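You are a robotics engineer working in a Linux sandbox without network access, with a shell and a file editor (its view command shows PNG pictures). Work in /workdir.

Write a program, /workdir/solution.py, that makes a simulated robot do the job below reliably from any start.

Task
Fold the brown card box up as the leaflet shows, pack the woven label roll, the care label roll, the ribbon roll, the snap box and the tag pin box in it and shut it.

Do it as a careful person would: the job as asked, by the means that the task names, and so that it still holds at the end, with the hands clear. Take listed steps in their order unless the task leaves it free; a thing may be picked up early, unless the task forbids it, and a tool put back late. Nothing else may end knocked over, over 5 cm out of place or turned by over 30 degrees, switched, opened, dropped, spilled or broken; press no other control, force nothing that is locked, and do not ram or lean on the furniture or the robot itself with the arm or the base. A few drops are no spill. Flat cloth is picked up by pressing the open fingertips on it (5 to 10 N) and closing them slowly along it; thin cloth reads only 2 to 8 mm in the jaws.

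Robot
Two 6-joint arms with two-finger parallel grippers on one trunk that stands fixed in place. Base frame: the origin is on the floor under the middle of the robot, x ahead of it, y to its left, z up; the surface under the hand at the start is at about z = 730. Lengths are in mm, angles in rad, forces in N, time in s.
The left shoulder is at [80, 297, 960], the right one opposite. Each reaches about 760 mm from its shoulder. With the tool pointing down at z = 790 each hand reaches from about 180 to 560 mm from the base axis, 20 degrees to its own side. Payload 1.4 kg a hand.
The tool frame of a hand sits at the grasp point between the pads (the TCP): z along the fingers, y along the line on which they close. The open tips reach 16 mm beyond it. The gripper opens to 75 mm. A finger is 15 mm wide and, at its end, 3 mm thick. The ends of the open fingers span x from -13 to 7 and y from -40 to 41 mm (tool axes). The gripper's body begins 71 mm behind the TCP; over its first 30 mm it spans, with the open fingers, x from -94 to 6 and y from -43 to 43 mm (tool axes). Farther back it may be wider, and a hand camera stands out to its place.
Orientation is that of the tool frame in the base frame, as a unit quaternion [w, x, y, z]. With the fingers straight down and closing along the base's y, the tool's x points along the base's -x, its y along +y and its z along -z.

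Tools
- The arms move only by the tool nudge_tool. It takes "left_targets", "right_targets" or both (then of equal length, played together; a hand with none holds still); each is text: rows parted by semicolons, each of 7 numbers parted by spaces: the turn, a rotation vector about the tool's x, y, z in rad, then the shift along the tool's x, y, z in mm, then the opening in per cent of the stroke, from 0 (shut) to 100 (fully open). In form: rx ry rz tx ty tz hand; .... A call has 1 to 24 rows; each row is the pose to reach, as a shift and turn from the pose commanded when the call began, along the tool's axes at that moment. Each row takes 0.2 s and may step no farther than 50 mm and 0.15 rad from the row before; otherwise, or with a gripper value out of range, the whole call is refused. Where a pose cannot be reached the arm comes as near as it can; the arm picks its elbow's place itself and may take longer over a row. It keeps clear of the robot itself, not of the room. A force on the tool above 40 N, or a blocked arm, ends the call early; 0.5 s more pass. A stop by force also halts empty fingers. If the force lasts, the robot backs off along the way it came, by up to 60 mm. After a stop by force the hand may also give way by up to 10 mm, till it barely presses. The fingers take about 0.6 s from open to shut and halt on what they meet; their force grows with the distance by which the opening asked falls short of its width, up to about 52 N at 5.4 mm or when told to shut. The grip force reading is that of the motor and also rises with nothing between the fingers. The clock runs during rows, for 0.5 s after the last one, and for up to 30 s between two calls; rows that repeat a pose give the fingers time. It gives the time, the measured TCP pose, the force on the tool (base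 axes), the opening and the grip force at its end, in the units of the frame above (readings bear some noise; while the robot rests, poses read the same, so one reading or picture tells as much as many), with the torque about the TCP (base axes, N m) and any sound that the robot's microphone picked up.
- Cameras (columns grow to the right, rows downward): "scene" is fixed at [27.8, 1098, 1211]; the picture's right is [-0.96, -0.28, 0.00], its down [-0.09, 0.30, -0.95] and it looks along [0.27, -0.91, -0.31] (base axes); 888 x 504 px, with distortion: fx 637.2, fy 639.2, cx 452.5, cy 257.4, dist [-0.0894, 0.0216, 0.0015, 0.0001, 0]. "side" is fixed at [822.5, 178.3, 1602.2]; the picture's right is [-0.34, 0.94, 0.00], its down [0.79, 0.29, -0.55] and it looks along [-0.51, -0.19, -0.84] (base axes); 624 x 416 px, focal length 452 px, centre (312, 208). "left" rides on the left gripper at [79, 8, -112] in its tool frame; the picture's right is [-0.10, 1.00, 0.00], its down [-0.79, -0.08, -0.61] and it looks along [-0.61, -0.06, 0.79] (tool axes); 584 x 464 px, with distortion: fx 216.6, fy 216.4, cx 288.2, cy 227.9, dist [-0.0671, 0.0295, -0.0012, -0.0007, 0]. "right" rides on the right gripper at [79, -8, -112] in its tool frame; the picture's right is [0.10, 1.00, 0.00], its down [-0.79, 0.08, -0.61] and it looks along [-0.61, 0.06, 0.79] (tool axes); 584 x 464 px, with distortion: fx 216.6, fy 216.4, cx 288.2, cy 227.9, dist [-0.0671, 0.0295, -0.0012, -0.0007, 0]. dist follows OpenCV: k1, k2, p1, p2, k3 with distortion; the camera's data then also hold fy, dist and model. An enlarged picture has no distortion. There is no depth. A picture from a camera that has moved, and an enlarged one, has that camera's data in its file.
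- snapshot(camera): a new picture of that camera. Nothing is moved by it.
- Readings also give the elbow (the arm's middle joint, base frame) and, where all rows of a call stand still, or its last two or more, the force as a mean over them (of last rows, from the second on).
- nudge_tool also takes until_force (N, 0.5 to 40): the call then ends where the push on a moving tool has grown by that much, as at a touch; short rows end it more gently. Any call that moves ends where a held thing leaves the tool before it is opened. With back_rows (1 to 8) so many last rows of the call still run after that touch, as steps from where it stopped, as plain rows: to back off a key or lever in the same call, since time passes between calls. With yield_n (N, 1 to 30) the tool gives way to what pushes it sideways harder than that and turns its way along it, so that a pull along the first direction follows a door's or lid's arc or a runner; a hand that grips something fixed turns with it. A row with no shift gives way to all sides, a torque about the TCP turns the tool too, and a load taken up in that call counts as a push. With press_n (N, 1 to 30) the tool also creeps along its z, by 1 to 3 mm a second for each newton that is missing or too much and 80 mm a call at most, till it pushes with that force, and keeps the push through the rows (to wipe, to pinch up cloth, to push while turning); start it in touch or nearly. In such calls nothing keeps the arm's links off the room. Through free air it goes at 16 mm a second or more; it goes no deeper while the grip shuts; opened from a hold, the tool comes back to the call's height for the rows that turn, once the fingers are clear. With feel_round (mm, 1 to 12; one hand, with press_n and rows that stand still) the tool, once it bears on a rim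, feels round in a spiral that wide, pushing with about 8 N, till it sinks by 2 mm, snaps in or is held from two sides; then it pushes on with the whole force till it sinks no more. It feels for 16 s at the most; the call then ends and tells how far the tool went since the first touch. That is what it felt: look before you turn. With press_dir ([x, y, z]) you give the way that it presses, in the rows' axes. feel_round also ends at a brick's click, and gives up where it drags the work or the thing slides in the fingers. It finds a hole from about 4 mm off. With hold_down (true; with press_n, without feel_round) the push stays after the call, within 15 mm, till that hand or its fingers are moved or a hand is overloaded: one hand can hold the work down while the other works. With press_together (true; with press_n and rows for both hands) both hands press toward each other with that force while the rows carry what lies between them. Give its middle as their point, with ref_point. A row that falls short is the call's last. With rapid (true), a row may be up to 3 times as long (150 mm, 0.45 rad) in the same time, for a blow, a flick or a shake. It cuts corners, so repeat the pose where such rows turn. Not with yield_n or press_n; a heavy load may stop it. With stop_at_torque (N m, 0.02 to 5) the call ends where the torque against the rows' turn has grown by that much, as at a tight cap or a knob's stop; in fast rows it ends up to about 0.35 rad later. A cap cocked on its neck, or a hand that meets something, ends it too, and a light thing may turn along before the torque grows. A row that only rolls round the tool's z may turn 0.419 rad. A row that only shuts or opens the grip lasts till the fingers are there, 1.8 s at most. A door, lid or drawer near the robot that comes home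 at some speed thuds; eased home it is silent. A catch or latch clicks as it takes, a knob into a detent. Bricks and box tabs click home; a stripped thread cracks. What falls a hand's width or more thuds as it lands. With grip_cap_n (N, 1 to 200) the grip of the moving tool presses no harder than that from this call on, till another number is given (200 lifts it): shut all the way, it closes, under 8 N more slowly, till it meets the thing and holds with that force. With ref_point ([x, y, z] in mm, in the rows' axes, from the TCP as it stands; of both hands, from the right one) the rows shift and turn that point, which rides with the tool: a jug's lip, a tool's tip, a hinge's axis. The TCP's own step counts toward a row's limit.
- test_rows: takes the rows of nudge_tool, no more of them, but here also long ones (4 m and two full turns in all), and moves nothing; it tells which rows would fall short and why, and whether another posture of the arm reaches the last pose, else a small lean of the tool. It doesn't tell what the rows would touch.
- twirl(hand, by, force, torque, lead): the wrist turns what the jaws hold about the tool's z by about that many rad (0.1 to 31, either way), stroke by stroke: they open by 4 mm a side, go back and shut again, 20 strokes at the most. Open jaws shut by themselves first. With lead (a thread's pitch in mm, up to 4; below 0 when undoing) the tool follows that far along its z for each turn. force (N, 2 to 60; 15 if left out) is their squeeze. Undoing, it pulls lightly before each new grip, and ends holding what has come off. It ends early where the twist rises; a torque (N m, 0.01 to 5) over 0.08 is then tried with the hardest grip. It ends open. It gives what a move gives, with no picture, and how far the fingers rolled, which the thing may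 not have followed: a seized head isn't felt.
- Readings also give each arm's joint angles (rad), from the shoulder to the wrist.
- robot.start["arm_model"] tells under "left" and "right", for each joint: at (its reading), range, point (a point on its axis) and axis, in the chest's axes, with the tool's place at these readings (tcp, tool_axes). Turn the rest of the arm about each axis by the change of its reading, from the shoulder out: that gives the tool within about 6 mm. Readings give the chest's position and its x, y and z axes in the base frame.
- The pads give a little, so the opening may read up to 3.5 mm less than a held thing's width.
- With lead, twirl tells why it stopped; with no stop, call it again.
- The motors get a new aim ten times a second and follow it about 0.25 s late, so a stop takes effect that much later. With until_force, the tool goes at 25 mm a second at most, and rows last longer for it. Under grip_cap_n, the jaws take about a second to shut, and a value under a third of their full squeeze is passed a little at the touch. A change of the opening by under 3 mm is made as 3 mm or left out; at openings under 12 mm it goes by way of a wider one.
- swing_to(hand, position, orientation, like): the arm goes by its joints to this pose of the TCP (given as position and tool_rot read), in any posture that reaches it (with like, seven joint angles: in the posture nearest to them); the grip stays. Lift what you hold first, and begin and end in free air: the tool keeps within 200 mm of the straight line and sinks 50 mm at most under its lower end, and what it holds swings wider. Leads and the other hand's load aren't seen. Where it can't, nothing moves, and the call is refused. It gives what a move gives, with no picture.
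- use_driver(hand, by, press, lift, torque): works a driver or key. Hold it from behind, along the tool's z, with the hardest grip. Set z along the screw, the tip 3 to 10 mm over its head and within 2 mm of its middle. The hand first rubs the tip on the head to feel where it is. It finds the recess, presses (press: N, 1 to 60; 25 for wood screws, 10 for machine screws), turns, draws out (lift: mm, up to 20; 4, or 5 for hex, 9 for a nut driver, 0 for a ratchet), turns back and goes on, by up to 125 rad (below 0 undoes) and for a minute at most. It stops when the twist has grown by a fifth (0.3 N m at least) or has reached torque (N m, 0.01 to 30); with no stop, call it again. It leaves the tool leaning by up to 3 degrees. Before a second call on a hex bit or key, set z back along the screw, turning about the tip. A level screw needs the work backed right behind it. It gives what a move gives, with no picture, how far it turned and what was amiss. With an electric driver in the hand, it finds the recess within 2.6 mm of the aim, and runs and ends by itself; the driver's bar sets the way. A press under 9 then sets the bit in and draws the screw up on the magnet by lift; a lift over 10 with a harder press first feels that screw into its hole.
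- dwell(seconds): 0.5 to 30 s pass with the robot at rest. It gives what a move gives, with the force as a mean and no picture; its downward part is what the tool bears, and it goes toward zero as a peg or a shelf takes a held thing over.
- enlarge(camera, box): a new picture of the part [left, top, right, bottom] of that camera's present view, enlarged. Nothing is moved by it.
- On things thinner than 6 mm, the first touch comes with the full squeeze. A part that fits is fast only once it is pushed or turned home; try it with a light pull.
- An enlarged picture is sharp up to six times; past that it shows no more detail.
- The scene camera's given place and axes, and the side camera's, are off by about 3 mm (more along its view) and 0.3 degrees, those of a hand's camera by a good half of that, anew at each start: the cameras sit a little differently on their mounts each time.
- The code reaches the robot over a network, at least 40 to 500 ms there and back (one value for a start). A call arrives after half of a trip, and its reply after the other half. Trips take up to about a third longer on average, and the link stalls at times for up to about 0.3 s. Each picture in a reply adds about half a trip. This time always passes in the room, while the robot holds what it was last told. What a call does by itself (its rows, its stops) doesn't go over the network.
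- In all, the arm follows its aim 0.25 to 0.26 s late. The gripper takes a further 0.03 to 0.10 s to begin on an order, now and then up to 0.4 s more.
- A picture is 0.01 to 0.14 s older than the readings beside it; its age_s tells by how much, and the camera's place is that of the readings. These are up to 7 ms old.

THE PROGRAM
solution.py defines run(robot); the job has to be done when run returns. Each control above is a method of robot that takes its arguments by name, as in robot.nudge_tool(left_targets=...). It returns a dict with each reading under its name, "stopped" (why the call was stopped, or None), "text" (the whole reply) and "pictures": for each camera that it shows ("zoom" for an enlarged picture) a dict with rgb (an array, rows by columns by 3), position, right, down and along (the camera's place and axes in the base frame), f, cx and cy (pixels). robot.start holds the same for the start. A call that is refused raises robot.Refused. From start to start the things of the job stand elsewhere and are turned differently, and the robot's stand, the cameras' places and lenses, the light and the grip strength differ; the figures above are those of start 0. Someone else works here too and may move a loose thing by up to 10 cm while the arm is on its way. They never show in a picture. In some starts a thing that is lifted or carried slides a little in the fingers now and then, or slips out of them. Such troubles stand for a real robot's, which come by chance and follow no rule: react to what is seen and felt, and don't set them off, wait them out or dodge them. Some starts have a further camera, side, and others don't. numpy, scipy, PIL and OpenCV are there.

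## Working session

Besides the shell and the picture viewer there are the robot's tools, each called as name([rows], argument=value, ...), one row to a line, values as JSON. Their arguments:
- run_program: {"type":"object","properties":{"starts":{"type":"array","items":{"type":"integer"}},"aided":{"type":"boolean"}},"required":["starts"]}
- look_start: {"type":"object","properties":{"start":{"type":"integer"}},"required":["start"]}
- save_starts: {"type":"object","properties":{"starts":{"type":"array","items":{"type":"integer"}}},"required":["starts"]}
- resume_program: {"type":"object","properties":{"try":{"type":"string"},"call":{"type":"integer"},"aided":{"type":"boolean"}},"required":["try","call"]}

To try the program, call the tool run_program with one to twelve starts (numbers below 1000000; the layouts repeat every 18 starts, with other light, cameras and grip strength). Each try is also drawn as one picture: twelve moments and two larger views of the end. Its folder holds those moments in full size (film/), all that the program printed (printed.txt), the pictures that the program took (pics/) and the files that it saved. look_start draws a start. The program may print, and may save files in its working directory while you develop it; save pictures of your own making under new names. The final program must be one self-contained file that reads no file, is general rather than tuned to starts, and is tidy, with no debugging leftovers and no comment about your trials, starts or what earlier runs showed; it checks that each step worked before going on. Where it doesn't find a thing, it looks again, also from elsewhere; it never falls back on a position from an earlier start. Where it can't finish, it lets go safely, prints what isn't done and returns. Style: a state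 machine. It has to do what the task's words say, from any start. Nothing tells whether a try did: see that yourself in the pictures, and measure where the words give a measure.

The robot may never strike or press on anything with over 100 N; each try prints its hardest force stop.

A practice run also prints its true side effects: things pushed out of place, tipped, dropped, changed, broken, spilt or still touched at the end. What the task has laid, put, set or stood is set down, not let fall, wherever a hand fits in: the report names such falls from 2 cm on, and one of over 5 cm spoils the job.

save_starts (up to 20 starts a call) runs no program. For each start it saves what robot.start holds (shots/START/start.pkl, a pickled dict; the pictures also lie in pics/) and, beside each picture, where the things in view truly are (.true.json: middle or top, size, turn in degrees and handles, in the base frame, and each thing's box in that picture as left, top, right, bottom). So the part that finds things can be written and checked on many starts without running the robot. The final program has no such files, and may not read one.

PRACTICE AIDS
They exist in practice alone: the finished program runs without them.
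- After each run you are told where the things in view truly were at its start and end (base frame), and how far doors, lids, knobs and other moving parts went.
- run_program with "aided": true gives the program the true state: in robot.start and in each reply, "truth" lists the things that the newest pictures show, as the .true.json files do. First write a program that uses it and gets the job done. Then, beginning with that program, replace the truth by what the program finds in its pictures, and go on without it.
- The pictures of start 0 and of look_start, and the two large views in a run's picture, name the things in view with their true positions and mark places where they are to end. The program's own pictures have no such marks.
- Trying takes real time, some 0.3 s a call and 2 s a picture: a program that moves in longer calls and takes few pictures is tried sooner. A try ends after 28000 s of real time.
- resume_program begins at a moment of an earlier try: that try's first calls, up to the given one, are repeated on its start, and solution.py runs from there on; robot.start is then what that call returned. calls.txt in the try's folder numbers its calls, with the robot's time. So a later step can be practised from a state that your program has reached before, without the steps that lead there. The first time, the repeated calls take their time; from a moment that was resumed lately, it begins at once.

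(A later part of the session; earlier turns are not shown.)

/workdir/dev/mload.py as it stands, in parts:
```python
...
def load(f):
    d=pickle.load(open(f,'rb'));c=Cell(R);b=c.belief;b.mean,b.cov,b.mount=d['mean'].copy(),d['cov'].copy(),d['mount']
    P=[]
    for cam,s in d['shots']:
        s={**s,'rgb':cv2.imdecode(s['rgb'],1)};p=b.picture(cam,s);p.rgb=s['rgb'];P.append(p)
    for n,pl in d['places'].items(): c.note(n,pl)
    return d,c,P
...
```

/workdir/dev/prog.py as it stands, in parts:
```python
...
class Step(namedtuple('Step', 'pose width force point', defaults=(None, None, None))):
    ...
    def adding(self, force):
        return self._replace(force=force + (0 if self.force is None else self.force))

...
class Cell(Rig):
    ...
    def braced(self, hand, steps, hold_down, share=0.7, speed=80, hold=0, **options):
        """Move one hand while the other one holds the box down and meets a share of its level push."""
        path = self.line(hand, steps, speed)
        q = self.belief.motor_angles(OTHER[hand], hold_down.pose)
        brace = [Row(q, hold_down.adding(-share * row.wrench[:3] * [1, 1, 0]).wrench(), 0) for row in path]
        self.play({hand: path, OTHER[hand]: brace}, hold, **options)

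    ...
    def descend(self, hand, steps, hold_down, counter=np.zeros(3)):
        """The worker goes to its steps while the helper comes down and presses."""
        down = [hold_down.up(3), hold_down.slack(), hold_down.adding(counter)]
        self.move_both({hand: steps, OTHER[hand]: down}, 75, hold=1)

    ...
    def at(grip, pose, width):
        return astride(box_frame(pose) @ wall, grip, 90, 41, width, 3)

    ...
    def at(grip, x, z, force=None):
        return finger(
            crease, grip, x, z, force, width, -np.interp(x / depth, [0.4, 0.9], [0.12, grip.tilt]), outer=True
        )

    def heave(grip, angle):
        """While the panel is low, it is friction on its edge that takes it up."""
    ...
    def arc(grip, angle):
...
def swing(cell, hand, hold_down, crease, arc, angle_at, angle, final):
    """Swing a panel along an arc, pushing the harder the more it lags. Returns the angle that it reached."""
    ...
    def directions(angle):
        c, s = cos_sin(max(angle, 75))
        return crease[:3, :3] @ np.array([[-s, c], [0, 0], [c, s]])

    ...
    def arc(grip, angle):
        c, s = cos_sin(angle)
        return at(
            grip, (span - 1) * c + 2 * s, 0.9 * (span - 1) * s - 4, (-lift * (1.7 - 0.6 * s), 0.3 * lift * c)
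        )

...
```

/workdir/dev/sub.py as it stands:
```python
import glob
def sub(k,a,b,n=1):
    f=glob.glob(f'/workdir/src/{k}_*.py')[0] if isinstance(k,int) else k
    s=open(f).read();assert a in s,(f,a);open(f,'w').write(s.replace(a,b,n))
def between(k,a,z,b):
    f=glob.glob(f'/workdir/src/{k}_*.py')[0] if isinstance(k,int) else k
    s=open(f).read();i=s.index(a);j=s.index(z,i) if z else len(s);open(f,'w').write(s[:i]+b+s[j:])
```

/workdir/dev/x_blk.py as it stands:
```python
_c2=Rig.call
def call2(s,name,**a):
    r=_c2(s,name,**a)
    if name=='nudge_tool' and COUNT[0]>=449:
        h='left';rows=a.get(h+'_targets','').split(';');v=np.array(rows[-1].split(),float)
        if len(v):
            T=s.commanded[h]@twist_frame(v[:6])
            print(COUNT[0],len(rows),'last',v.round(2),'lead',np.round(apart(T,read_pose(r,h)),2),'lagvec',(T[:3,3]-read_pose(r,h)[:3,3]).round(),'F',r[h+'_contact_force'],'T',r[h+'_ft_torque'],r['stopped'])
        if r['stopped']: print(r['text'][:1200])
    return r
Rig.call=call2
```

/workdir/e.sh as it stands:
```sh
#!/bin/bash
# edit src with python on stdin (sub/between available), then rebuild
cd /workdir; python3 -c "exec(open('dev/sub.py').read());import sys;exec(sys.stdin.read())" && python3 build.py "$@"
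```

resume_program(try="117_start47", call=444, aided=true)

```text
start 47: the program ran to its end; ended at 796 s after 17 calls; force stops 0; side effects: none; picture: runs/119_start47/film.png
truly, at the start (base frame, mm): brown card box middle [371.0, 11.0, 731.0], turned -30.0 degrees; woven label roll middle [589.0, -211.0, 739.0], turned 108.0 degrees; brown card box inside top [372.0, 13.0, 733.0], turned -30.0 degrees; care label roll middle [623.0, -112.0, 740.0], turned -11.0 degrees; ribbon roll middle [588.0, 33.0, 738.0], turned -110.0 degrees; snap box middle [656.0, 255.0, 740.0], turned 94.0 degrees; tag pin box middle [681.0, 131.0, 740.0], turned -29.0 degrees; thread reel middle [365.0, 520.0, 757.0], turned 90.0 degrees; spare label bundle middle [285.0, 522.0, 742.0], turned -84.0 degrees; brown card box right front ear middle [429.0, -128.0, 731.0], turned to -0.0 degrees (shut 90.0, open 0.0); brown card box inner wall middle [301.0, -110.0, 731.0], turned to 0.0 degrees (shut 90.0, open 0.0); brown card box wall top middle [314.0, -88.0, 731.0], turned to -0.0 degrees (shut 90.0, open 0.0); brown card box front wall middle [327.0, -66.0, 731.0], turned to -0.0 degrees (shut 90.0, open 0.0); small square tray middle [320.0, 410.0, 741.0], turned -90.0 degrees; brown card box right side middle [475.0, -48.0, 731.0], turned to 0.0 degrees (shut 90.0, open 0.0); folded yellow t-shirt middle [525.0, 450.0, 761.0], turned -89.0 degrees
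truly, at the end (base frame, mm): brown card box middle [391.0, -111.0, 732.0], turned -17.0 degrees; woven label roll middle [589.0, -211.0, 739.0], turned 108.0 degrees; brown card box inside top [391.0, -109.0, 733.0], turned -17.0 degrees; care label roll middle [623.0, -112.0, 740.0], turned -11.0 degrees; ribbon roll middle [595.0, 176.0, 738.0], turned -80.0 degrees; snap box middle [656.0, 255.0, 740.0], turned 94.0 degrees; tag pin box middle [681.0, 131.0, 740.0], turned -29.0 degrees; brown card box wall top middle [373.0, -172.0, 777.0], turned to 89.1 degrees (shut 90.0, open 0.0); brown card box inner wall middle [374.0, -168.0, 755.0], turned to 90.0 degrees (shut 90.0, open 0.0); brown card box front wall middle [372.0, -175.0, 754.0], turned to 89.3 degrees (shut 90.0, open 0.0); brown card box right side middle [483.0, -138.0, 754.0], turned to 90.0 degrees (shut 90.0, open 0.0); brown card box left lid wing middle [337.0, 89.0, 734.0], turned to 8.3 degrees (shut 90.0, open 0.0); brown card box left side middle [299.0, -83.0, 754.0], turned to 90.7 degrees (shut 90.0, open 0.0); brown card box lid flap middle [463.0, 132.0, 732.0], turned to 0.3 degrees (shut 90.0, open 0.0); brown card box lid middle [440.0, 55.0, 732.0], turned to 0.0 degrees (shut 90.0, open 0.0); brown card box right back ear middle [477.0, -69.0, 754.0], turned to 86.3 degrees (shut 90.0, open 0.0)
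truly, parts that move: brown card box right front ear turns from 90 (shut) to 0 (open) degrees: -0 at the start, -0 to -0 on the way, -0 at the end; brown card box inner wall turns from 90 (shut) to 0 (open) degrees: 0 at the start, 0 to 90 on the way, 90 at the end; brown card box wall top turns from 90 (shut) to 0 (open) degrees: -0 at the start, -0 to 89.1 on the way, 89.1 at the end; brown card box front wall turns from 90 (shut) to 0 (open) degrees: -0 at the start, -0 to 89.3 on the way, 89.3 at the end; brown card box right side turns from 90 (shut) to 0 (open) degrees: 0 at the start, 0 to 90.1 on the way, 90 at the end; brown card box left lid wing turns from 90 (shut) to 0 (open) degrees: 5.7 at the start, 5.6 to 8.3 on the way, 8.3 at the end; brown card box left back ear turns from 90 (shut) to 0 (open) degrees: 93.2 at the start, 93.1 to 93.2 on the way, 93.1 at the end; brown card box lid turns from 90 (shut) to 0 (open) degrees: 0.1 at the start, 0 to 0.2 on the way, 0 at the end
```

```bash
cd /workdir && d=$(ls -d runs/119*); grep -E '^(4|>|  @|cover)' $d/printed.txt | cut -c1-220 | head -30
```

```text
449 11 last [ -0.   -0.    0.  -18.2  24.6  59.4 100. ] lead [8.5 0. ] lagvec [-5.  4. -5.] F [1.0, -0.4, 1.3] T [0.01, 0.05, 0.02] None
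450 5 last [ -0.   -0.    0.   -9.7  12.4  13.8 100. ] lead [23.6  0.1] lagvec [-12.  13. -16.] F [1.0, -0.8, 9.7] T [0.24, 0.44, -0.02] None
451 3 last [  0.2   0.   -0.    5.4 -66.5 -15.3 100. ] lead [39.   0.1] lagvec [37. -6. 10.] F [-7.1, 1.9, 3.4] T [0.08, 0.16, 0.02] None
452 14 last [  0.1   0.1   0.   14.5 -46.5 -39.7 100. ] lead [84.8  0.3] lagvec [ 65. -19.  51.] F [1.1, -1.3, 0.3] T [0.01, -0.01, 0.02] stopped in row 14 (left hand): the arm was blocked (hand on something outside); th
> bend left wing 170 L s25 (-26,0.15,1,0.12) R s17 ([459 -6 748 z 0.0 0.3],4) gap46 LOOK@448 True (0.966) [1.1 7.7 1.8] BLOCK [ -2.  -6.  -6. -14.   0.   2.] [-0. -1.  0. -1.  0.  0.] STOP@452 stopped in row 14 (left han
cover: stopped: stopped in row 14 (left hand): the arm was blocked (hand on something outside); the commanded pose is now the measured one
453 2 last [ -0.   -0.   -0.   -0.2   0.7   0.1 100. ] lead [0.5 0. ] lagvec [-0.  0. -0.] F [0.4, -0.8, -0.9] T [-0.07, 0.04, 0.01] None
454 11 last [   0.     0.     0.    10.6  -20.6 -100.   100. ] lead [8.7 0. ] lagvec [ 2. -0.  9.] F [-0.7, -0.9, -1.4] T [-0.03, -0.01, -0.02] None
458 11 last [ -0.3   0.    1.3   1.5 -44.7 -38.2   0. ] lead [6.9 0.1] lagvec [-4.  3. -5.] F [-3.4, 2.0, 0.0] T [-0.05, -0.01, 0.03] None
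459 1 last [-0.  0.  0.  0.  0.  0.  0.] lead [5.2 0. ] lagvec [-1. -1. -5.] F [-2.7, 1.2, -0.7] T [-0.02, 0.02, 0.0] None
> withdraw
  @461  0.99 391,-107,-15  lw=11/8
```

```bash
cd /workdir && python3 - <<'E'
import numpy as np,glob
np.set_printoptions(precision=2,suppress=True,linewidth=200)
A=np.vstack([a for f in sorted(glob.glob('runs/1[01][0-9]_*/offs.npy')) if len(a:=np.load(f))])
F=np.linalg.norm(A[:,13:16],axis=1);Fm=np.linalg.norm(A[:,10:13],axis=1)
for lo,hi in((8,10),(10,12),(12,15),(15,18),(18,21),(21,24),(24,30)):
    m=(F>=lo)&(F<hi);print(lo,hi,m.sum(),np.percentile(A[m,8],[50,90,100]),np.percentile(A[m,9],[50,90,100]))
print('big angle')
for r in A[np.argsort(-A[:,9])[:8]]: print(r)
print('neg pitch');p=A[:,3]+A[:,4]+A[:,5]
for r in A[np.argsort(p)[:10]]: print(r)
print('big ratio')
for r in A[np.argsort(-A[:,8]/(Fm+5))[:8]]: print(r)
E
```

```text
8 10 484 [29.38 44.19 98.55] [0.06 0.12 0.85]
10 12 75 [ 46.56  58.35 117.35] [0.15 0.2  0.29]
12 15 40 [61.87 72.14 93.27] [0.19 0.22 0.26]
15 18 168 [43.41 57.68 74.31] [0.08 0.14 0.22]
18 21 158 [ 59.82  76.07 107.65] [0.18 0.23 0.36]
21 24 2233 [ 77.2  102.34 123.32] [0.19 0.29 0.42]
24 30 62 [ 66.2 107.1 114.9] [0.09 0.33 0.36]
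big angle
[301.     0.     0.3   -0.03   0.1   -0.27  -0.03  -0.54  93.48   0.85  -1.3    7.3    7.2   -3.27  -3.78  -8.5 ]
[302.     0.     0.3   -0.03   0.1   -0.27  -0.03  -0.54  93.45   0.85  -0.6    7.5    6.6   -3.27  -3.78  -8.5 ]
[520.     0.    -0.1   -0.19   0.43  -0.58  -0.26  -0.1   40.83   0.42  -1.4   -8.4   17.1   -0.02   4.01 -22.  ]
[477.     0.    -0.08  -0.18   0.45  -0.6   -0.23  -0.07  44.47   0.4   -2.5   -8.    18.     0.51   3.97 -22.  ]
[472.     0.    -0.1   -0.19   0.46  -0.59  -0.23  -0.08  44.38   0.39  -3.1   -8.    17.7    0.24   4.   -22.  ]
[470.     0.     0.01   0.12   0.07   0.15   0.21  -0.02 122.15   0.39   0.3    0.2   22.8    0.     0.   -22.  ]
[477.     0.     0.01   0.12   0.06   0.15   0.2   -0.03 121.8    0.38  -0.5    2.5   23.6   -0.    -0.   -22.  ]
[560.     0.    -0.     0.11   0.06   0.18   0.08   0.04 116.83   0.38  -0.6    0.8   22.5   -0.    -0.   -22.  ]
neg pitch
[ 94.     0.     0.02  -0.32   0.76  -0.78   0.1   -0.    61.67   0.36  -6.8    0.8   16.2    3.25   0.11 -22.  ]
[520.     0.    -0.1   -0.19   0.43  -0.58  -0.26  -0.1   40.83   0.42  -1.4   -8.4   17.1   -0.02   4.01 -22.  ]
[477.     0.    -0.08  -0.18   0.45  -0.6   -0.23  -0.07  44.47   0.4   -2.5   -8.    18.     0.51   3.97 -22.  ]
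[472.     0.    -0.1   -0.19   0.46  -0.59  -0.23  -0.08  44.38   0.39  -3.1   -8.    17.7    0.24   4.   -22.  ]
[192.     0.     0.06   0.03   0.    -0.31  -0.08   0.06  73.26   0.27   4.1  -13.6   16.6    0.36   4.99 -10.17]
[191.     0.     0.06   0.03   0.    -0.31  -0.08   0.06  72.47   0.27   2.5  -14.6   16.6    0.36   4.99 -10.17]
[131.     0.    -0.07  -0.08  -0.13  -0.05   0.12  -0.08 117.35   0.29  -8.7    0.1    1.5   10.46   0.72   4.92]
[191.     0.     0.04   0.02  -0.    -0.27  -0.05   0.04  58.83   0.24   2.1  -10.    12.8    0.64   4.96  -9.43]
[192.     0.     0.04   0.02  -0.    -0.27  -0.05   0.04  58.7    0.24   1.3  -10.5   14.     0.64   4.96  -9.43]
[130.     0.    -0.05  -0.07  -0.06  -0.09   0.1   -0.05  88.07   0.26 -10.3   -0.2    1.8    8.79   0.6    1.92]
big ratio
[ 65.     0.     0.02   0.14   0.09   0.03   0.12  -0.03 105.36   0.27   1.6   -0.3   -0.1   -4.64   0.66 -22.  ]
[452.     0.     0.03   0.15   0.09   0.05   0.03   0.   115.27   0.29   1.8    0.3    1.4   -4.39   1.11 -22.  ]
[366.     0.     0.03   0.14   0.09   0.06   0.03   0.   113.36   0.29   1.5    0.9    1.4   -4.37   1.16 -22.  ]
[513.     0.     0.03   0.14   0.08   0.06   0.08  -0.01 109.84   0.29   1.6    0.9    1.5   -4.37   1.16 -22.  ]
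[449.     0.     0.03   0.14   0.08   0.06   0.08  -0.02 109.27   0.29   2.5    0.5    1.    -4.38   1.12 -22.  ]
[360.     0.     0.01   0.11   0.04   0.07   0.24  -0.04  96.32   0.31   0.6   -0.9    1.7   -0.19   2.99 -22.  ]
[451.     0.     0.03   0.15   0.09   0.05   0.03  -0.   114.84   0.29   2.7    0.7    2.2   -4.39   1.11 -22.  ]
[389.     0.     0.01   0.12   0.04   0.07   0.24  -0.04  97.57   0.31  -0.8   -0.8    2.    -0.16   3.   -22.  ]
```

```bash
cd /workdir && ./e.sh dev resume=/workdir/runs/117_start47/s0444.pkl calls=450 extra=x_blk.py <<'EOF'
sub(6,"        for steps in(shove[:2],shove[2:]+[heave(grip,angle) for angle in np.arange(first,36,2.5)]):\n            cell.braced(hand,steps,hold_down,speed=30)\n","        cell.braced(hand,shove[:2],hold_down,speed=30);run_up=shove[2:]+[heave(grip,angle) for angle in np.arange(first,36,2.5)]\n")
sub(6,"    cell.descend(hand,[at(grip,outside,low+8*(first<25))],hold_down)\n","    cell.descend(hand,[at(grip,outside,low+8*(first<25))],hold_down);run_up=[]\n")
sub(6,"lambda angle:arc(grip,angle),angle_at,max(first,35),target)","run_up,lambda angle:arc(grip,angle),angle_at,max(first,35),target)")
sub(6,"def swing(cell,hand,hold_down,crease,arc,","def swing(cell,hand,hold_down,crease,run_up,arc,")
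sub(6,"        cell.braced(hand,[arc(a).adding(directions(a)@extra) for a in way],hold_down,speed=60)\n","        cell.braced(hand,run_up+[arc(a).adding(directions(a)@extra) for a in way],hold_down,speed=60);run_up=[]\n")
EOF
```

```text
3427 lines; long: [1087, 1215, 2711, 3010]
```

resume_program(try="117_start47", call=444, aided=true)

```text
start 47: the program ran to its end; ended at 802 s after 19 calls; force stops 0; side effects: none; picture: runs/120_start47/film.png
truly, at the start (base frame, mm): brown card box middle [371.0, 11.0, 731.0], turned -30.0 degrees; woven label roll middle [589.0, -211.0, 739.0], turned 108.0 degrees; brown card box inside top [372.0, 13.0, 733.0], turned -30.0 degrees; care label roll middle [623.0, -112.0, 740.0], turned -11.0 degrees; ribbon roll middle [588.0, 33.0, 738.0], turned -110.0 degrees; snap box middle [656.0, 255.0, 740.0], turned 94.0 degrees; tag pin box middle [681.0, 131.0, 740.0], turned -29.0 degrees; thread reel middle [365.0, 520.0, 757.0], turned 90.0 degrees; spare label bundle middle [285.0, 522.0, 742.0], turned -84.0 degrees; brown card box right front ear middle [429.0, -128.0, 731.0], turned to -0.0 degrees (shut 90.0, open 0.0); brown card box inner wall middle [301.0, -110.0, 731.0], turned to 0.0 degrees (shut 90.0, open 0.0); brown card box wall top middle [314.0, -88.0, 731.0], turned to -0.0 degrees (shut 90.0, open 0.0); brown card box front wall middle [327.0, -66.0, 731.0], turned to -0.0 degrees (shut 90.0, open 0.0); small square tray middle [320.0, 410.0, 741.0], turned -90.0 degrees; brown card box right side middle [475.0, -48.0, 731.0], turned to 0.0 degrees (shut 90.0, open 0.0); folded yellow t-shirt middle [525.0, 450.0, 761.0], turned -89.0 degrees
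truly, at the end (base frame, mm): brown card box middle [391.0, -111.0, 732.0], turned -17.0 degrees; woven label roll middle [589.0, -211.0, 739.0], turned 108.0 degrees; brown card box inside top [391.0, -109.0, 733.0], turned -17.0 degrees; care label roll middle [623.0, -112.0, 740.0], turned -11.0 degrees; ribbon roll middle [595.0, 176.0, 738.0], turned -80.0 degrees; snap box middle [656.0, 255.0, 740.0], turned 94.0 degrees; tag pin box middle [681.0, 131.0, 740.0], turned -29.0 degrees; brown card box wall top middle [372.0, -171.0, 777.0], turned to 89.1 degrees (shut 90.0, open 0.0); brown card box inner wall middle [373.0, -168.0, 755.0], turned to 90.0 degrees (shut 90.0, open 0.0); brown card box front wall middle [371.0, -175.0, 754.0], turned to 89.3 degrees (shut 90.0, open 0.0); brown card box right side middle [483.0, -138.0, 754.0], turned to 90.0 degrees (shut 90.0, open 0.0); brown card box left lid wing middle [355.0, 84.0, 748.0], turned to 96.5 degrees (shut 90.0, open 0.0); brown card box lid flap middle [463.0, 132.0, 732.0], turned to 0.3 degrees (shut 90.0, open 0.0); brown card box right back ear middle [477.0, -69.0, 754.0], turned to 86.3 degrees (shut 90.0, open 0.0); brown card box lid middle [440.0, 55.0, 732.0], turned to 0.1 degrees (shut 90.0, open 0.0); brown card box left front ear middle [308.0, -152.0, 754.0], turned to 89.6 degrees (shut 90.0, open 0.0)
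truly, parts that move: brown card box right front ear turns from 90 (shut) to 0 (open) degrees: -0 at the start, -0 to -0 on the way, -0 at the end; brown card box inner wall turns from 90 (shut) to 0 (open) degrees: 0 at the start, 0 to 90 on the way, 90 at the end; brown card box wall top turns from 90 (shut) to 0 (open) degrees: -0 at the start, -0 to 89.1 on the way, 89.1 at the end; brown card box front wall turns from 90 (shut) to 0 (open) degrees: -0 at the start, -0 to 89.3 on the way, 89.3 at the end; brown card box right side turns from 90 (shut) to 0 (open) degrees: 0 at the start, 0 to 90.1 on the way, 90 at the end; brown card box left lid wing turns from 90 (shut) to 0 (open) degrees: 5.7 at the start, 5.6 to 172 on the way, 96.5 at the end; brown card box left back ear turns from 90 (shut) to 0 (open) degrees: 93.2 at the start, 93.1 to 93.2 on the way, 93.1 at the end; brown card box lid turns from 90 (shut) to 0 (open) degrees: 0.1 at the start, 0.1 to 3.3 on the way, 0.1 at the end
```

```bash
cd /workdir && d=$(ls -d runs/120*); grep -E '^(4|>|  @|cover)' $d/printed.txt | cut -c1-200 | head -30
```

```text
449 11 last [ -0.   -0.    0.  -18.2  24.7  59.3 100. ] lead [9.1 0. ] lagvec [-6.  5. -5.] F [1.2, -0.5, 1.3] T [0.01, 0.05, 0.02] None
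450 5 last [ -0.   -0.    0.   -9.7  12.4  13.8 100. ] lead [23.6  0.1] lagvec [-12.  13. -16.] F [1.2, 0.9, 9.2] T [0.23, 0.41, -0.04] None
451 3 last [  0.2   0.   -0.    5.4 -66.5 -15.3 100. ] lead [39.   0.1] lagvec [37. -6. 10.] F [-6.6, 2.1, 3.7] T [0.04, 0.19, -0.02] None
452 17 last [  0.1   0.    0.   11.8 -38.  -35.2 100. ] lead [67.4  0.2] lagvec [ 54. -16.  38.] F [-7.4, 2.1, -4.1] T [0.04, -0.07, 0.04] None
453 3 last [ -0.   -0.   -0.   -1.6  -0.7   5.6 100. ] lead [64.5  0.2] lagvec [ 55. -16.  30.] F [-8.4, 2.1, -1.7] T [-0.04, 0.03, 0.0] None
454 3 last [  0.   -0.   -0.   -1.1  -3.8   4.  100. ] lead [62.   0.2] lagvec [ 54. -16.  25.] F [-8.7, 3.4, 2.4] T [0.11, 0.11, -0.02] None
455 3 last [  0.   -0.   -0.   -0.7  -6.6   0.7 100. ] lead [40.   0.1] lagvec [37. -9. 13.] F [-7.0, 2.7, 0.3] T [0.09, 0.18, -0.01] None
456 4 last [ -0.1  -0.1   0.  -12.2   9.4  23.  100. ] lead [18.9  0.1] lagvec [18.  4. -3.] F [-6.2, 0.1, 3.4] T [-0.01, 0.11, 0.0] None
457 14 last [ -0.1  -0.1   0.  -23.1  29.5  42.  100. ] lead [42.2  0.1] lagvec [ -0.  25. -34.] F [-5.2, -0.1, 14.3] T [0.25, 0.6, 0.11] None
458 12 last [   0.     0.1   -0.    32.4   23.9 -133.5  100. ] lead [10.3  0. ] lagvec [ 1. -2. 10.] F [0.6, -0.4, -2.0] T [0.01, -0.03, -0.04] None
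460 12 last [ -0.3   0.    1.3 -11.5 -58.6 -38.2   0. ] lead [9.9 0.1] lagvec [-7.  3. -6.] F [-4.7, 2.8, -1.3] T [-0.04, 0.01, 0.04] None
461 1 last [0. 0. 0. 0. 0. 0. 0.] lead [7.5 0. ] lagvec [-2. -0. -7.] F [-2.5, 1.7, -0.1] T [-0.03, 0.03, 0.0] None
> bend left wing 170 L s25 (-26,0.15,1,0.12) R s17 ([459 -6 748 z 0.0 0.3],4) gap46 LOOK@448 True (0.983) [1.  7.8 1.8]
  @463  0.98 391,-107,-15  lw=97/96
```

```bash
cd /workdir && cat src/2_pictures.py; cat dev/mtest.py
```

```text
"§ Pictures"
def sample(image,pixels,outside=0):
    pixels=np.asarray(pixels,np.float32);grid=pixels.reshape(len(pixels),-1,2)
    values=cv2.remap(image,grid[...,0].copy(),grid[...,1].copy(),cv2.INTER_LINEAR,borderValue=outside)
    return values.reshape(pixels.shape[:-1])
def ramp(values,low,high): return np.clip((values-low)/(high-low),0,1)
def camera_frame(shot):
    u,_,v=np.linalg.svd(np.stack([shot['right'],shot['down'],shot['along']],1))
    return frame(u@v,shot['position'])
class Picture:
    """One picture with its lens, its reported camera pose and maps of its colours."""
    def __init__(self,camera,shot):
        self.camera=camera;self.reported=camera_frame(shot);self.joints=None
        self.focal=np.array([shot['f'],shot.get('fy',shot['f'])]);self.centre=np.array([shot['cx'],shot['cy']])
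        self.distortion=shot.get('dist',[0]*5)
        rgb=cv2.GaussianBlur(np.float32(shot['rgb']),(0,0),0.7)+2
        value=rgb.mean(2);self.shape=value.shape;self.light=np.log(value)
        red=np.log(rgb[...,0]/rgb[...,1]);yellow=np.log(rgb[...,1]/rgb[...,2])
        grey=self.grey_point(red,yellow,value);self.red=red-grey[0];self.yellow=yellow-grey[1]
        brown=(self.red*0.165+self.yellow*0.255)/0.0923;off_brown=(self.red*0.255-self.yellow*0.165)/0.304
        self.card=np.float32(ramp(brown,0,1)*np.exp(-(off_brown/0.11)**4)*ramp(brown,2.4,1.9))
        is_card=self.card>0.8;usual=np.median(value[is_card] if is_card.sum()>200 else value)
        dark=np.uint8((value<0.62*usual)&(self.card<0.5))
        dark=cv2.morphologyEx(dark,cv2.MORPH_OPEN,np.ones((5,5),np.uint8))
        self.free=np.float32(1-cv2.dilate(dark,np.ones((7,7),np.uint8)))
    @staticmethod
    def grey_point(red,yellow,value):
        """The colour cast: the nearly grey colour that is commonest, counted together with its card brown."""
        lit=(value>45)&(value<245)
        counts,reds,yellows=np.histogram2d(red[lit][::3],yellow[lit][::3],bins=100,range=[[-0.3,0.7]]*2)
        broad=cv2.blur(counts,(17,17));pairs=broad[:60,:60]+0.9*broad[17:77,26:86]
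        score=cv2.GaussianBlur(counts,(0,0),1.5)[:60,:60]*(pairs>0.9*pairs.max())
        i,j=np.unravel_index(score.argmax(),score.shape)
        return float(reds[i]+0.005),float(yellows[j]+0.005)
    def project(self,points):
        depth=np.maximum(points[...,2],1e-3);x=points[...,0]/depth;y=points[...,1]/depth
        k1,k2,p1,p2,k3=self.distortion;r2=np.minimum(x*x+y*y,9);gain=1+r2*(k1+r2*(k2+r2*k3))
        u=x*gain+2*p1*x*y+p2*(r2+2*x*x);v=y*gain+p1*(r2+2*y*y)+2*p2*x*y
        return np.stack([u,v],-1)*self.focal+self.centre
    def sees(self,points,pixels):
        ahead=(points[...,2]>20)&(np.hypot(points[...,0],points[...,1])<2.3*points[...,2])
        return ahead&(pixels>3).all(-1)&(pixels<np.array(self.shape[::-1])-4).all(-1)
    def plan_view(self,camera,corner,shape,step,z):
        """Where a level grid falls in the picture (rows along y, columns along x), and what is in view."""
        x,y=np.meshgrid(corner[0]+step*np.arange(shape[1]),corner[1]+step*np.arange(shape[0]))
        points=apply(inverse(camera),np.stack([x,y,np.full(x.shape,z)],-1));pixels=self.project(points)
        seen=self.sees(points,pixels);pixels[~seen]=-9
        return pixels,seen
    def fill(self,mask,corners,value=1):
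        """Paint a polygon that is given in the camera's frame."""
        kept=[]
        for a,b in zip(corners,np.roll(corners,-1,0)):
            if a[2]>=15: kept.append(a)
            if (a[2]>=15)!=(b[2]>=15): kept.append(a+(b-a)*(15-a[2])/(b[2]-a[2]))
        if len(kept)<3: return
        edge=np.linspace(kept,np.roll(kept,-1,0),10,endpoint=False,axis=1).reshape(-1,3)
        pixels=np.clip(self.project(edge),-4000,4000)
        cv2.fillPoly(mask,[np.int32((pixels*8).round())],value,shift=3)
    def box_mask(self,view,frames,sides=(-HALF_CARD,HALF_CARD)):
        mask=np.zeros(self.shape,np.uint8)
        for name,z in product(NAMES,sides): self.fill(mask,apply(view@frames[name],outline_of(name,z)))
        return np.float32(mask)
    def rims(self,view,frames):
        """The rims of all panels as seen: point on the blank, pixel, outward normal, weight, in view."""
        def seen_at(points): return apply(view,fold_points(frames,RIM_PANEL,points))
        middle=seen_at(RIM_POINT);pixels=self.project(middle)
        along=self.project(seen_at(RIM_POINT+RIM_ALONG))-pixels;scale=np.linalg.norm(along,axis=1)+1e-9
        normals=np.c_[along[:,1],-along[:,0]]/scale[:,None]
        def outward(offset): return np.where(((self.project(seen_at(RIM_POINT+offset))-pixels)*normals).sum(1)<0,-1,1)
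        normals*=outward(RIM_NORMAL)[:,None]
        points=RIM_POINT+np.outer(outward(HALF_CARD*UP),HALF_CARD*UP);pixels=self.project(seen_at(points))
        return points,pixels,normals,np.clip(scale*1.25,0.2,1),self.sees(middle,pixels)
    def silhouette(self,view,angles):
        """Those rim points that stand out against the background."""
        frames=panel_frames(angles);points,pixels,normals,weights,seen=self.rims(view,frames)
        beyond=pixels[:,None]+normals[:,None]*np.array([[2.5],[4],[6]])
        seen&=sample(self.box_mask(view,frames),beyond).max(1)<0.3
        return RIM_PANEL[seen],points[seen],pixels[seen],normals[seen],weights[seen]
    @cached_property
    def evidence(self):
        """For each pixel: how much it speaks for card, and the slope of its brightness along x and y."""
        slopes=[cv2.Sobel(self.light,-1,*order,scale=1/8)*self.free for order in((1,0),(0,1))]
        return np.float32((2*self.card-1)*self.free),*slopes
    def agreement(self,view,frames,panels):
        """How well the box's outline fits the card, and the rims of some panels lie on edges."""
        card,across,down=self.evidence;area=cv2.sumElems(card*self.box_mask(view,frames,sides=(0,)))[0]
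        chosen=np.isin(RIM_PANEL,panels);index=RIM_PANEL[chosen];points=fold_points(frames,index,RIM_POINT[chosen])
        seen=apply(view,points);pixels=self.project(seen)
        along=self.project(apply(view,fold_points(frames,index,(RIM_POINT+RIM_ALONG)[chosen])))-pixels
        scale=np.linalg.norm(along,axis=1)+1e-9;normals=np.c_[along[:,1],-along[:,0]]/scale[:,None]
        beside=pixels[:,None]+normals[:,None]*np.array([[-1.2],[0],[1.2]])
        slope=np.abs(sample(across,beside)*normals[:,:1]+sample(down,beside)*normals[:,1:]).mean(1)
        visible=self.sees(seen,pixels)&~is_hidden(frames,inverse(view)[:3,3],points)&(sample(self.free,pixels)>0.9)
        return area/40+((np.tanh(slope/0.09)-0.3)*np.minimum(scale,1))[visible].sum()
    def card_edges(self,pixels,normals,reach):
        """Search along the normals for the end of the card: offsets, which were found, which are unhidden."""
        n=8;offsets=np.arange(-reach-n/2,reach+n/2+0.01,0.5);lines=pixels[:,None]+normals[:,None]*offsets[:,None]
        half=np.linspace(0.4,1,n);kernel=np.float32([[*half,0,*-half[::-1]]])/np.float32(half.sum())
        free=cv2.erode(sample(self.free,lines),np.ones((1,2*n+1),np.uint8))[:,n:-n]>0.9
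        drop=cv2.filter2D(sample(self.card,lines),-1,kernel)[:,n:-n]*free;offsets=offsets[n:-n]
        best=(drop*(1-0.3*(offsets/reach)**2)).argmax(1);inner=np.clip(best,1,len(offsets)-2);rows=np.arange(len(best))
        before,peak,after=(drop[rows,inner+i] for i in(-1,0,1))
        shift=np.clip(0.5*(before-after)/np.minimum(before-2*peak+after,-1e-6),-1,1)
        return offsets[inner]+0.5*shift,(peak>0.4)&(best==inner),free[:,len(offsets)//2]
"§ The estimate of the box and of the robot's own errors"
class Belief:
    """A Gaussian estimate of the arms' errors, the cameras' errors, the box's pose and its creases."""
    def __init__(self,start):
        blocks={'stand':[0.004,0.015,0.004,2,2,3],'scene':[0.005]*3+[3]*3,'box':[100,100,1],'lift':[0.002,0.002,0.3],'creases':[0.3]*len(CREASES)}
        for hand in HANDS:
            blocks['offset '+hand]=[0.013,0.015,0.015,0.036,0.036,0.036]
            blocks['mount '+hand]=[0.003]*3+[1.5]*3
            blocks['slack '+hand]=[0.002]*3+[0.005]*3
        ends=np.cumsum([len(block) for block in blocks.values()])
        self.index=dict(zip(blocks,np.split(np.arange(ends[-1]),ends[:-1])))
        self.index.update(zip(CREASES,self.index['creases'][:,None]))
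        self.prior=np.concatenate(list(blocks.values()));self.forget()
        self.mount={hand:inverse(read_pose(start,hand))@camera_frame(start['pictures'][hand]) for hand in HANDS}
    def forget(self): self.mean=np.zeros(len(self.prior));self.cov=np.diag(self.prior**2)
    def expect(self,block,value,spread):
        i=self.index[block];self.mean[i]=value;self.cov[i,:]=0;self.cov[:,i]=0;self.cov[i,i]=np.square(spread)
    def loosen(self,block,spread):
        i=self.index[block];self.cov[i,i]+=np.square(spread)
    def part(self,block,x=None): return (self.mean if x is None else x)[self.index[block]]
    def angle(self,name): return self.part(name)[0]
    def angles(self,x=None): return dict(zip(CREASES,self.part('creases',x)))
    def box(self,x=None): return box_frame(self.part('box',x))
    def crease(self,name,changes=()):
        """A crease's frame: x outward along the parent panel, y along the crease, z off the parent's face."""
        parent,pivot,axis,_=PANELS[name];axis=np.array([*axis,0.0]);outward=np.cross(UP,axis)
        corners=outline_of(name);ends=corners[np.abs((corners-[*pivot,0])@outward)<0.1]
        return self.box()@panel_frames({**self.angles(),**dict(changes)})[parent]@axes_frame(-axis,UP,ends.mean(0))
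    def standing(self,changes=(),skip=()):
        """Points on those parts of the box that rise above the table."""
        points=fold_points(panel_frames({**self.angles(),**dict(changes)}),FACE_PANEL,FACE_POINT)
        kept=(points[:,2]>6)&~np.isin(FACE_PANEL,[NAMES.index(name) for name in skip])
        return apply(self.box(),points[kept])
    def stand(self,x=None):
        chest=frame(p=[60,0,960]);return chest@twist_frame(self.part('stand',x))@inverse(chest)
    def joint_error(self,hand,q,x=None):
        T,points,axes=arm_chain(hand,q);centre=(points[4]+T[:3,3])/2
        return self.part('offset '+hand,x)+SAG*(np.cross(centre-points,-UP)*axes).sum(1)/300
    def true_pose(self,hand,q,x=None,slack=0):
        return self.stand(x)@forward(hand,q+self.joint_error(hand,q,x)+slack)
    def motor_angles(self,hand,T):
        q=solve_arm(hand,inverse(self.stand())@T)
        return None if q is None else q-self.joint_error(hand,q)
    def picture(self,camera,shot):
        picture=Picture(camera,shot)
        if camera in HANDS:
            picture.joints=solve_arm(camera,picture.reported@inverse(self.mount[camera]))
            self.expect('slack '+camera,0,self.part('slack '+camera,self.prior))
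        return picture
    def camera(self,picture,x=None):
        name=picture.camera
        if picture.joints is None: return picture.reported@twist_frame(self.part('scene',x))
        hand=self.true_pose(name,picture.joints,x,self.part('slack '+name,x))
        return hand@self.mount[name]@twist_frame(self.part('mount '+name,x))
    def view(self,picture,x=None):
        """The box's frame as the picture's camera sees it."""
        roll,pitch,lift=self.part('lift',x)
        return inverse(self.camera(picture,x))@self.box(x)@twist_frame([roll,pitch,0,0,0,lift])
    def linearise(self,picture,x,panels,points,normals):
        """The pixels of some rim points, and how they move along their normals with the state."""
        view=self.view(picture,x);frames=panel_frames(self.angles(x))
        folded=fold_points(frames,panels,points);seen=apply(view,folded);pixels=picture.project(seen)
        slope=np.stack([((picture.project(seen+0.05*e)-pixels)*normals).sum(1)/0.05 for e in np.eye(3)],1)
        twist_slope=np.c_[np.cross(seen,slope),slope];J=np.zeros((len(panels),len(x)));name=picture.camera
        blocks=['scene'] if picture.joints is None else ['stand','offset '+name,'mount '+name,'slack '+name]
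        for i in np.concatenate([self.index[block] for block in blocks+['box','lift']]):
            nudged=x.copy();nudged[i]+=1e-5;D=self.view(picture,nudged)@inverse(view)
            J[:,i]=twist_slope@np.r_[D[2,1],D[0,2],D[1,0],D[:3,3]]/1e-5
        for crease in CREASES:
            moved=np.isin(panels,CARRIED[crease]);T=frames[crease];panel=PANELS[crease]
            swing=np.cross(T[:3,:3]@[*panel.axis,0],folded[moved]-apply(T,[*panel.pivot,0]))
            J[moved,self.index[crease][0]]=np.radians((swing*(slope[moved]@view[:3,:3])).sum(1))
        return pixels,J
    def fit(self,pictures,reaches=(20,13,8,5,4,3),least=0.55,start=None):
        """Fit the box's outline. The result is kept if that share of it matches; the share is returned."""
        x=self.mean if start is None else start;prior=np.linalg.inv(self.cov)
        for reach in reaches:
            matches=[];unhidden=0
            for picture in pictures:
                panels,points,pixels,normals,weights=picture.silhouette(self.view(picture,x),self.angles(x))
                if len(panels)<6: continue
                offsets,found,free=picture.card_edges(pixels,normals,reach);unhidden+=free.sum()
                targets=pixels+normals*offsets[:,None]
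                if found.sum()>3: matches.append((picture,*(a[found] for a in(panels,points,normals,targets,weights))))
            for width in(max(0.8,reach/2.5),max(0.8,reach/4.5)):
                information=prior.copy();gradient=prior@(x-self.mean);matched=0
                for picture,panels,points,normals,targets,weights in matches:
                    pixels,J=self.linearise(picture,x,panels,points,normals);miss=((pixels-targets)*normals).sum(1)
                    trust=weights/(1+(miss/width)**2)**2/(4*width**2)
                    information+=J.T@(J*trust[:,None]);gradient+=J.T@(trust*miss);matched+=(np.abs(miss)<1.5).sum()
                x=x-np.linalg.solve(information,gradient)
        share=matched/max(unhidden,50)
        if share>=least:
            cov=np.linalg.inv(information);self.mean,self.cov=x,(cov+cov.T)/2
        return share
    def align(self,picture):
        """Fit a picture of the flat blank by a camera that may be far from where it is thought to be."""
        mean,cov=self.mean,self.cov;located=mean.copy();located[self.index['box']]=self.locate([picture],0.25)[0]
        for start in(located,mean):
            self.cov=25*cov;self.fit([picture],(30,20,13,8,5,4),0.7,start)
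            rough,self.mean,self.cov=self.mean,mean,cov
            if self.fit([picture],(5,4,3),0.8,rough)>=0.8: return True
        return False
    def scan(self,pictures,creases):
        """Try all angles of some creases, starting from what is expected and from other guesses."""
        views=[self.view(picture) for picture in pictures];expected=self.angles();scores={}
        panels=[i for name in creases for i in CARRIED[name]]
        def score(angles):
            if angles not in scores:
                frames=panel_frames({**expected,**dict(zip(creases,angles))})
                surprise=sum(min(1,abs(angle-expected[name])/30) for name,angle in zip(creases,angles))
                scores[angles]=sum(picture.agreement(view,frames,panels) for picture,view in zip(pictures,views))-surprise
            return scores[angles]
        def improved(angles,values_of):
            for i,name in enumerate(creases):
                angles=max((angles[:i]+(value,)+angles[i+1:] for value in values_of(name,angles[i])),key=score)
            return angles
        def anywhere(name,angle): return[angle,*range(-45 if name in EARS else 0,126,5)]
        def nearby(name,angle): return range(max(angle-4,-60 if name in EARS else 0),angle+5)
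        guesses={tuple(round(expected[name]) for name in creases),(0,)*len(creases),(50,)*len(creases),(90,)*len(creases)}
        if 'back' in creases:
            mixes=[{**expected,'back':back,'lid':lid} for back,lid in product(range(10,91,8),range(0,91,8))]
            guesses.update(sorted((tuple(round(mix[name]) for name in creases) for mix in mixes),key=score)[-3:])
        best=max((improved(improved(improved(guess,nearby),anywhere),nearby) for guess in guesses),key=score)
        for name,angle in zip(creases,improved(improved(best,anywhere),nearby)): self.expect(name,angle,1.5)
    def locate(self,pictures,turn=np.pi):
        """Search the table for the box's outline, turned by up to turn. Returns its pose and the fit."""
        step,corner,shape,half=4,np.array([-180,-760]),(380,300),80
        pose=self.part('box');frames=panel_frames(self.angles());layers=[]
        for picture in pictures:
            camera=self.camera(picture);pixels,_=picture.plan_view(camera,corner,shape,step,TABLE)
            eye=apply(inverse(self.box()),camera[:3,3]);shadow=np.zeros((2*half+1,)*2,np.uint8)
            for name in NAMES:
                points=apply(frames[name],outline_of(name));stretch=eye[2]/np.maximum(eye[2]-points[:,2:],30)
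                cv2.fillPoly(shadow,[np.int32((eye+(points-eye)*stretch)[:,:2]/step+half+0.5)],1)
            template=2.0*shadow-cv2.dilate(shadow,np.ones((11,11),np.uint8))
            layers.append((sample((2*picture.card-1)*picture.free,pixels),np.float32(template)))
        best=(-np.inf,pose)
        for yaw in pose[2]+np.arange(-turn,turn+0.01,0.05):
            M=cv2.getRotationMatrix2D((half,half),-np.degrees(yaw),1)
            score=sum(cv2.matchTemplate(seen,cv2.warpAffine(template,M,template.shape),cv2.TM_CCORR) for seen,template in layers)
            _,peak,_,at=cv2.minMaxLoc(score)
            if peak>best[0]: best=(peak,np.r_[corner+step*(np.array(at)+half),yaw])
        return best[1],best[0]/sum(np.abs(template).sum() for _,template in layers)
"""mtest.py glob [tol]: run Cell.measure on dumps, report errors"""
from mload import *
from multiprocessing import Pool
cv2.setNumThreads(1)
def one(f):
    d,c,P=load(f);b=c.belief;t=d['truth'];cr=d['creases']
    if not any(k in t for k in cr): return None
    for k in CREASES:
        if k in t and k not in cr and 'keep' not in sys.argv: b.expect(k,t[k],2)
    e=b.angles();t0=time.process_time();r=c.measure(P,cr);A=b.angles()
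    return f,r,[(k,e[k],A[k],t[k]) for k in cr if k in t],time.process_time()-t0
if __name__=='__main__':
    tol=float(sys.argv[2]);E={};T=[]
    for x in Pool(2).map(one,sorted(f for g in sys.argv[1].split(',') for f in glob.glob('/workdir/runs/'+g+'/m*.pkl'))):
        if not x: continue
        f,r,L,t=x;T.append(t)
        for k,e,a,tr in L: E.setdefault(k.split()[-1],[]).append(a-tr)
        if not r or any(abs(a-tr)>tol for k,e,a,tr in L): print(f[14:-4],r,*['%s %.0f>%.0f/%.0f'%(AB(k),e,a,tr) for k,e,a,tr in L])
    print({k:'n%d med%.1f mad%.1f'%(len(v),np.median(v),np.median(np.abs(v-np.median(v)))) for k,v in E.items()},'time %.1f max %.1f'%(np.mean(T),max(T)))
```

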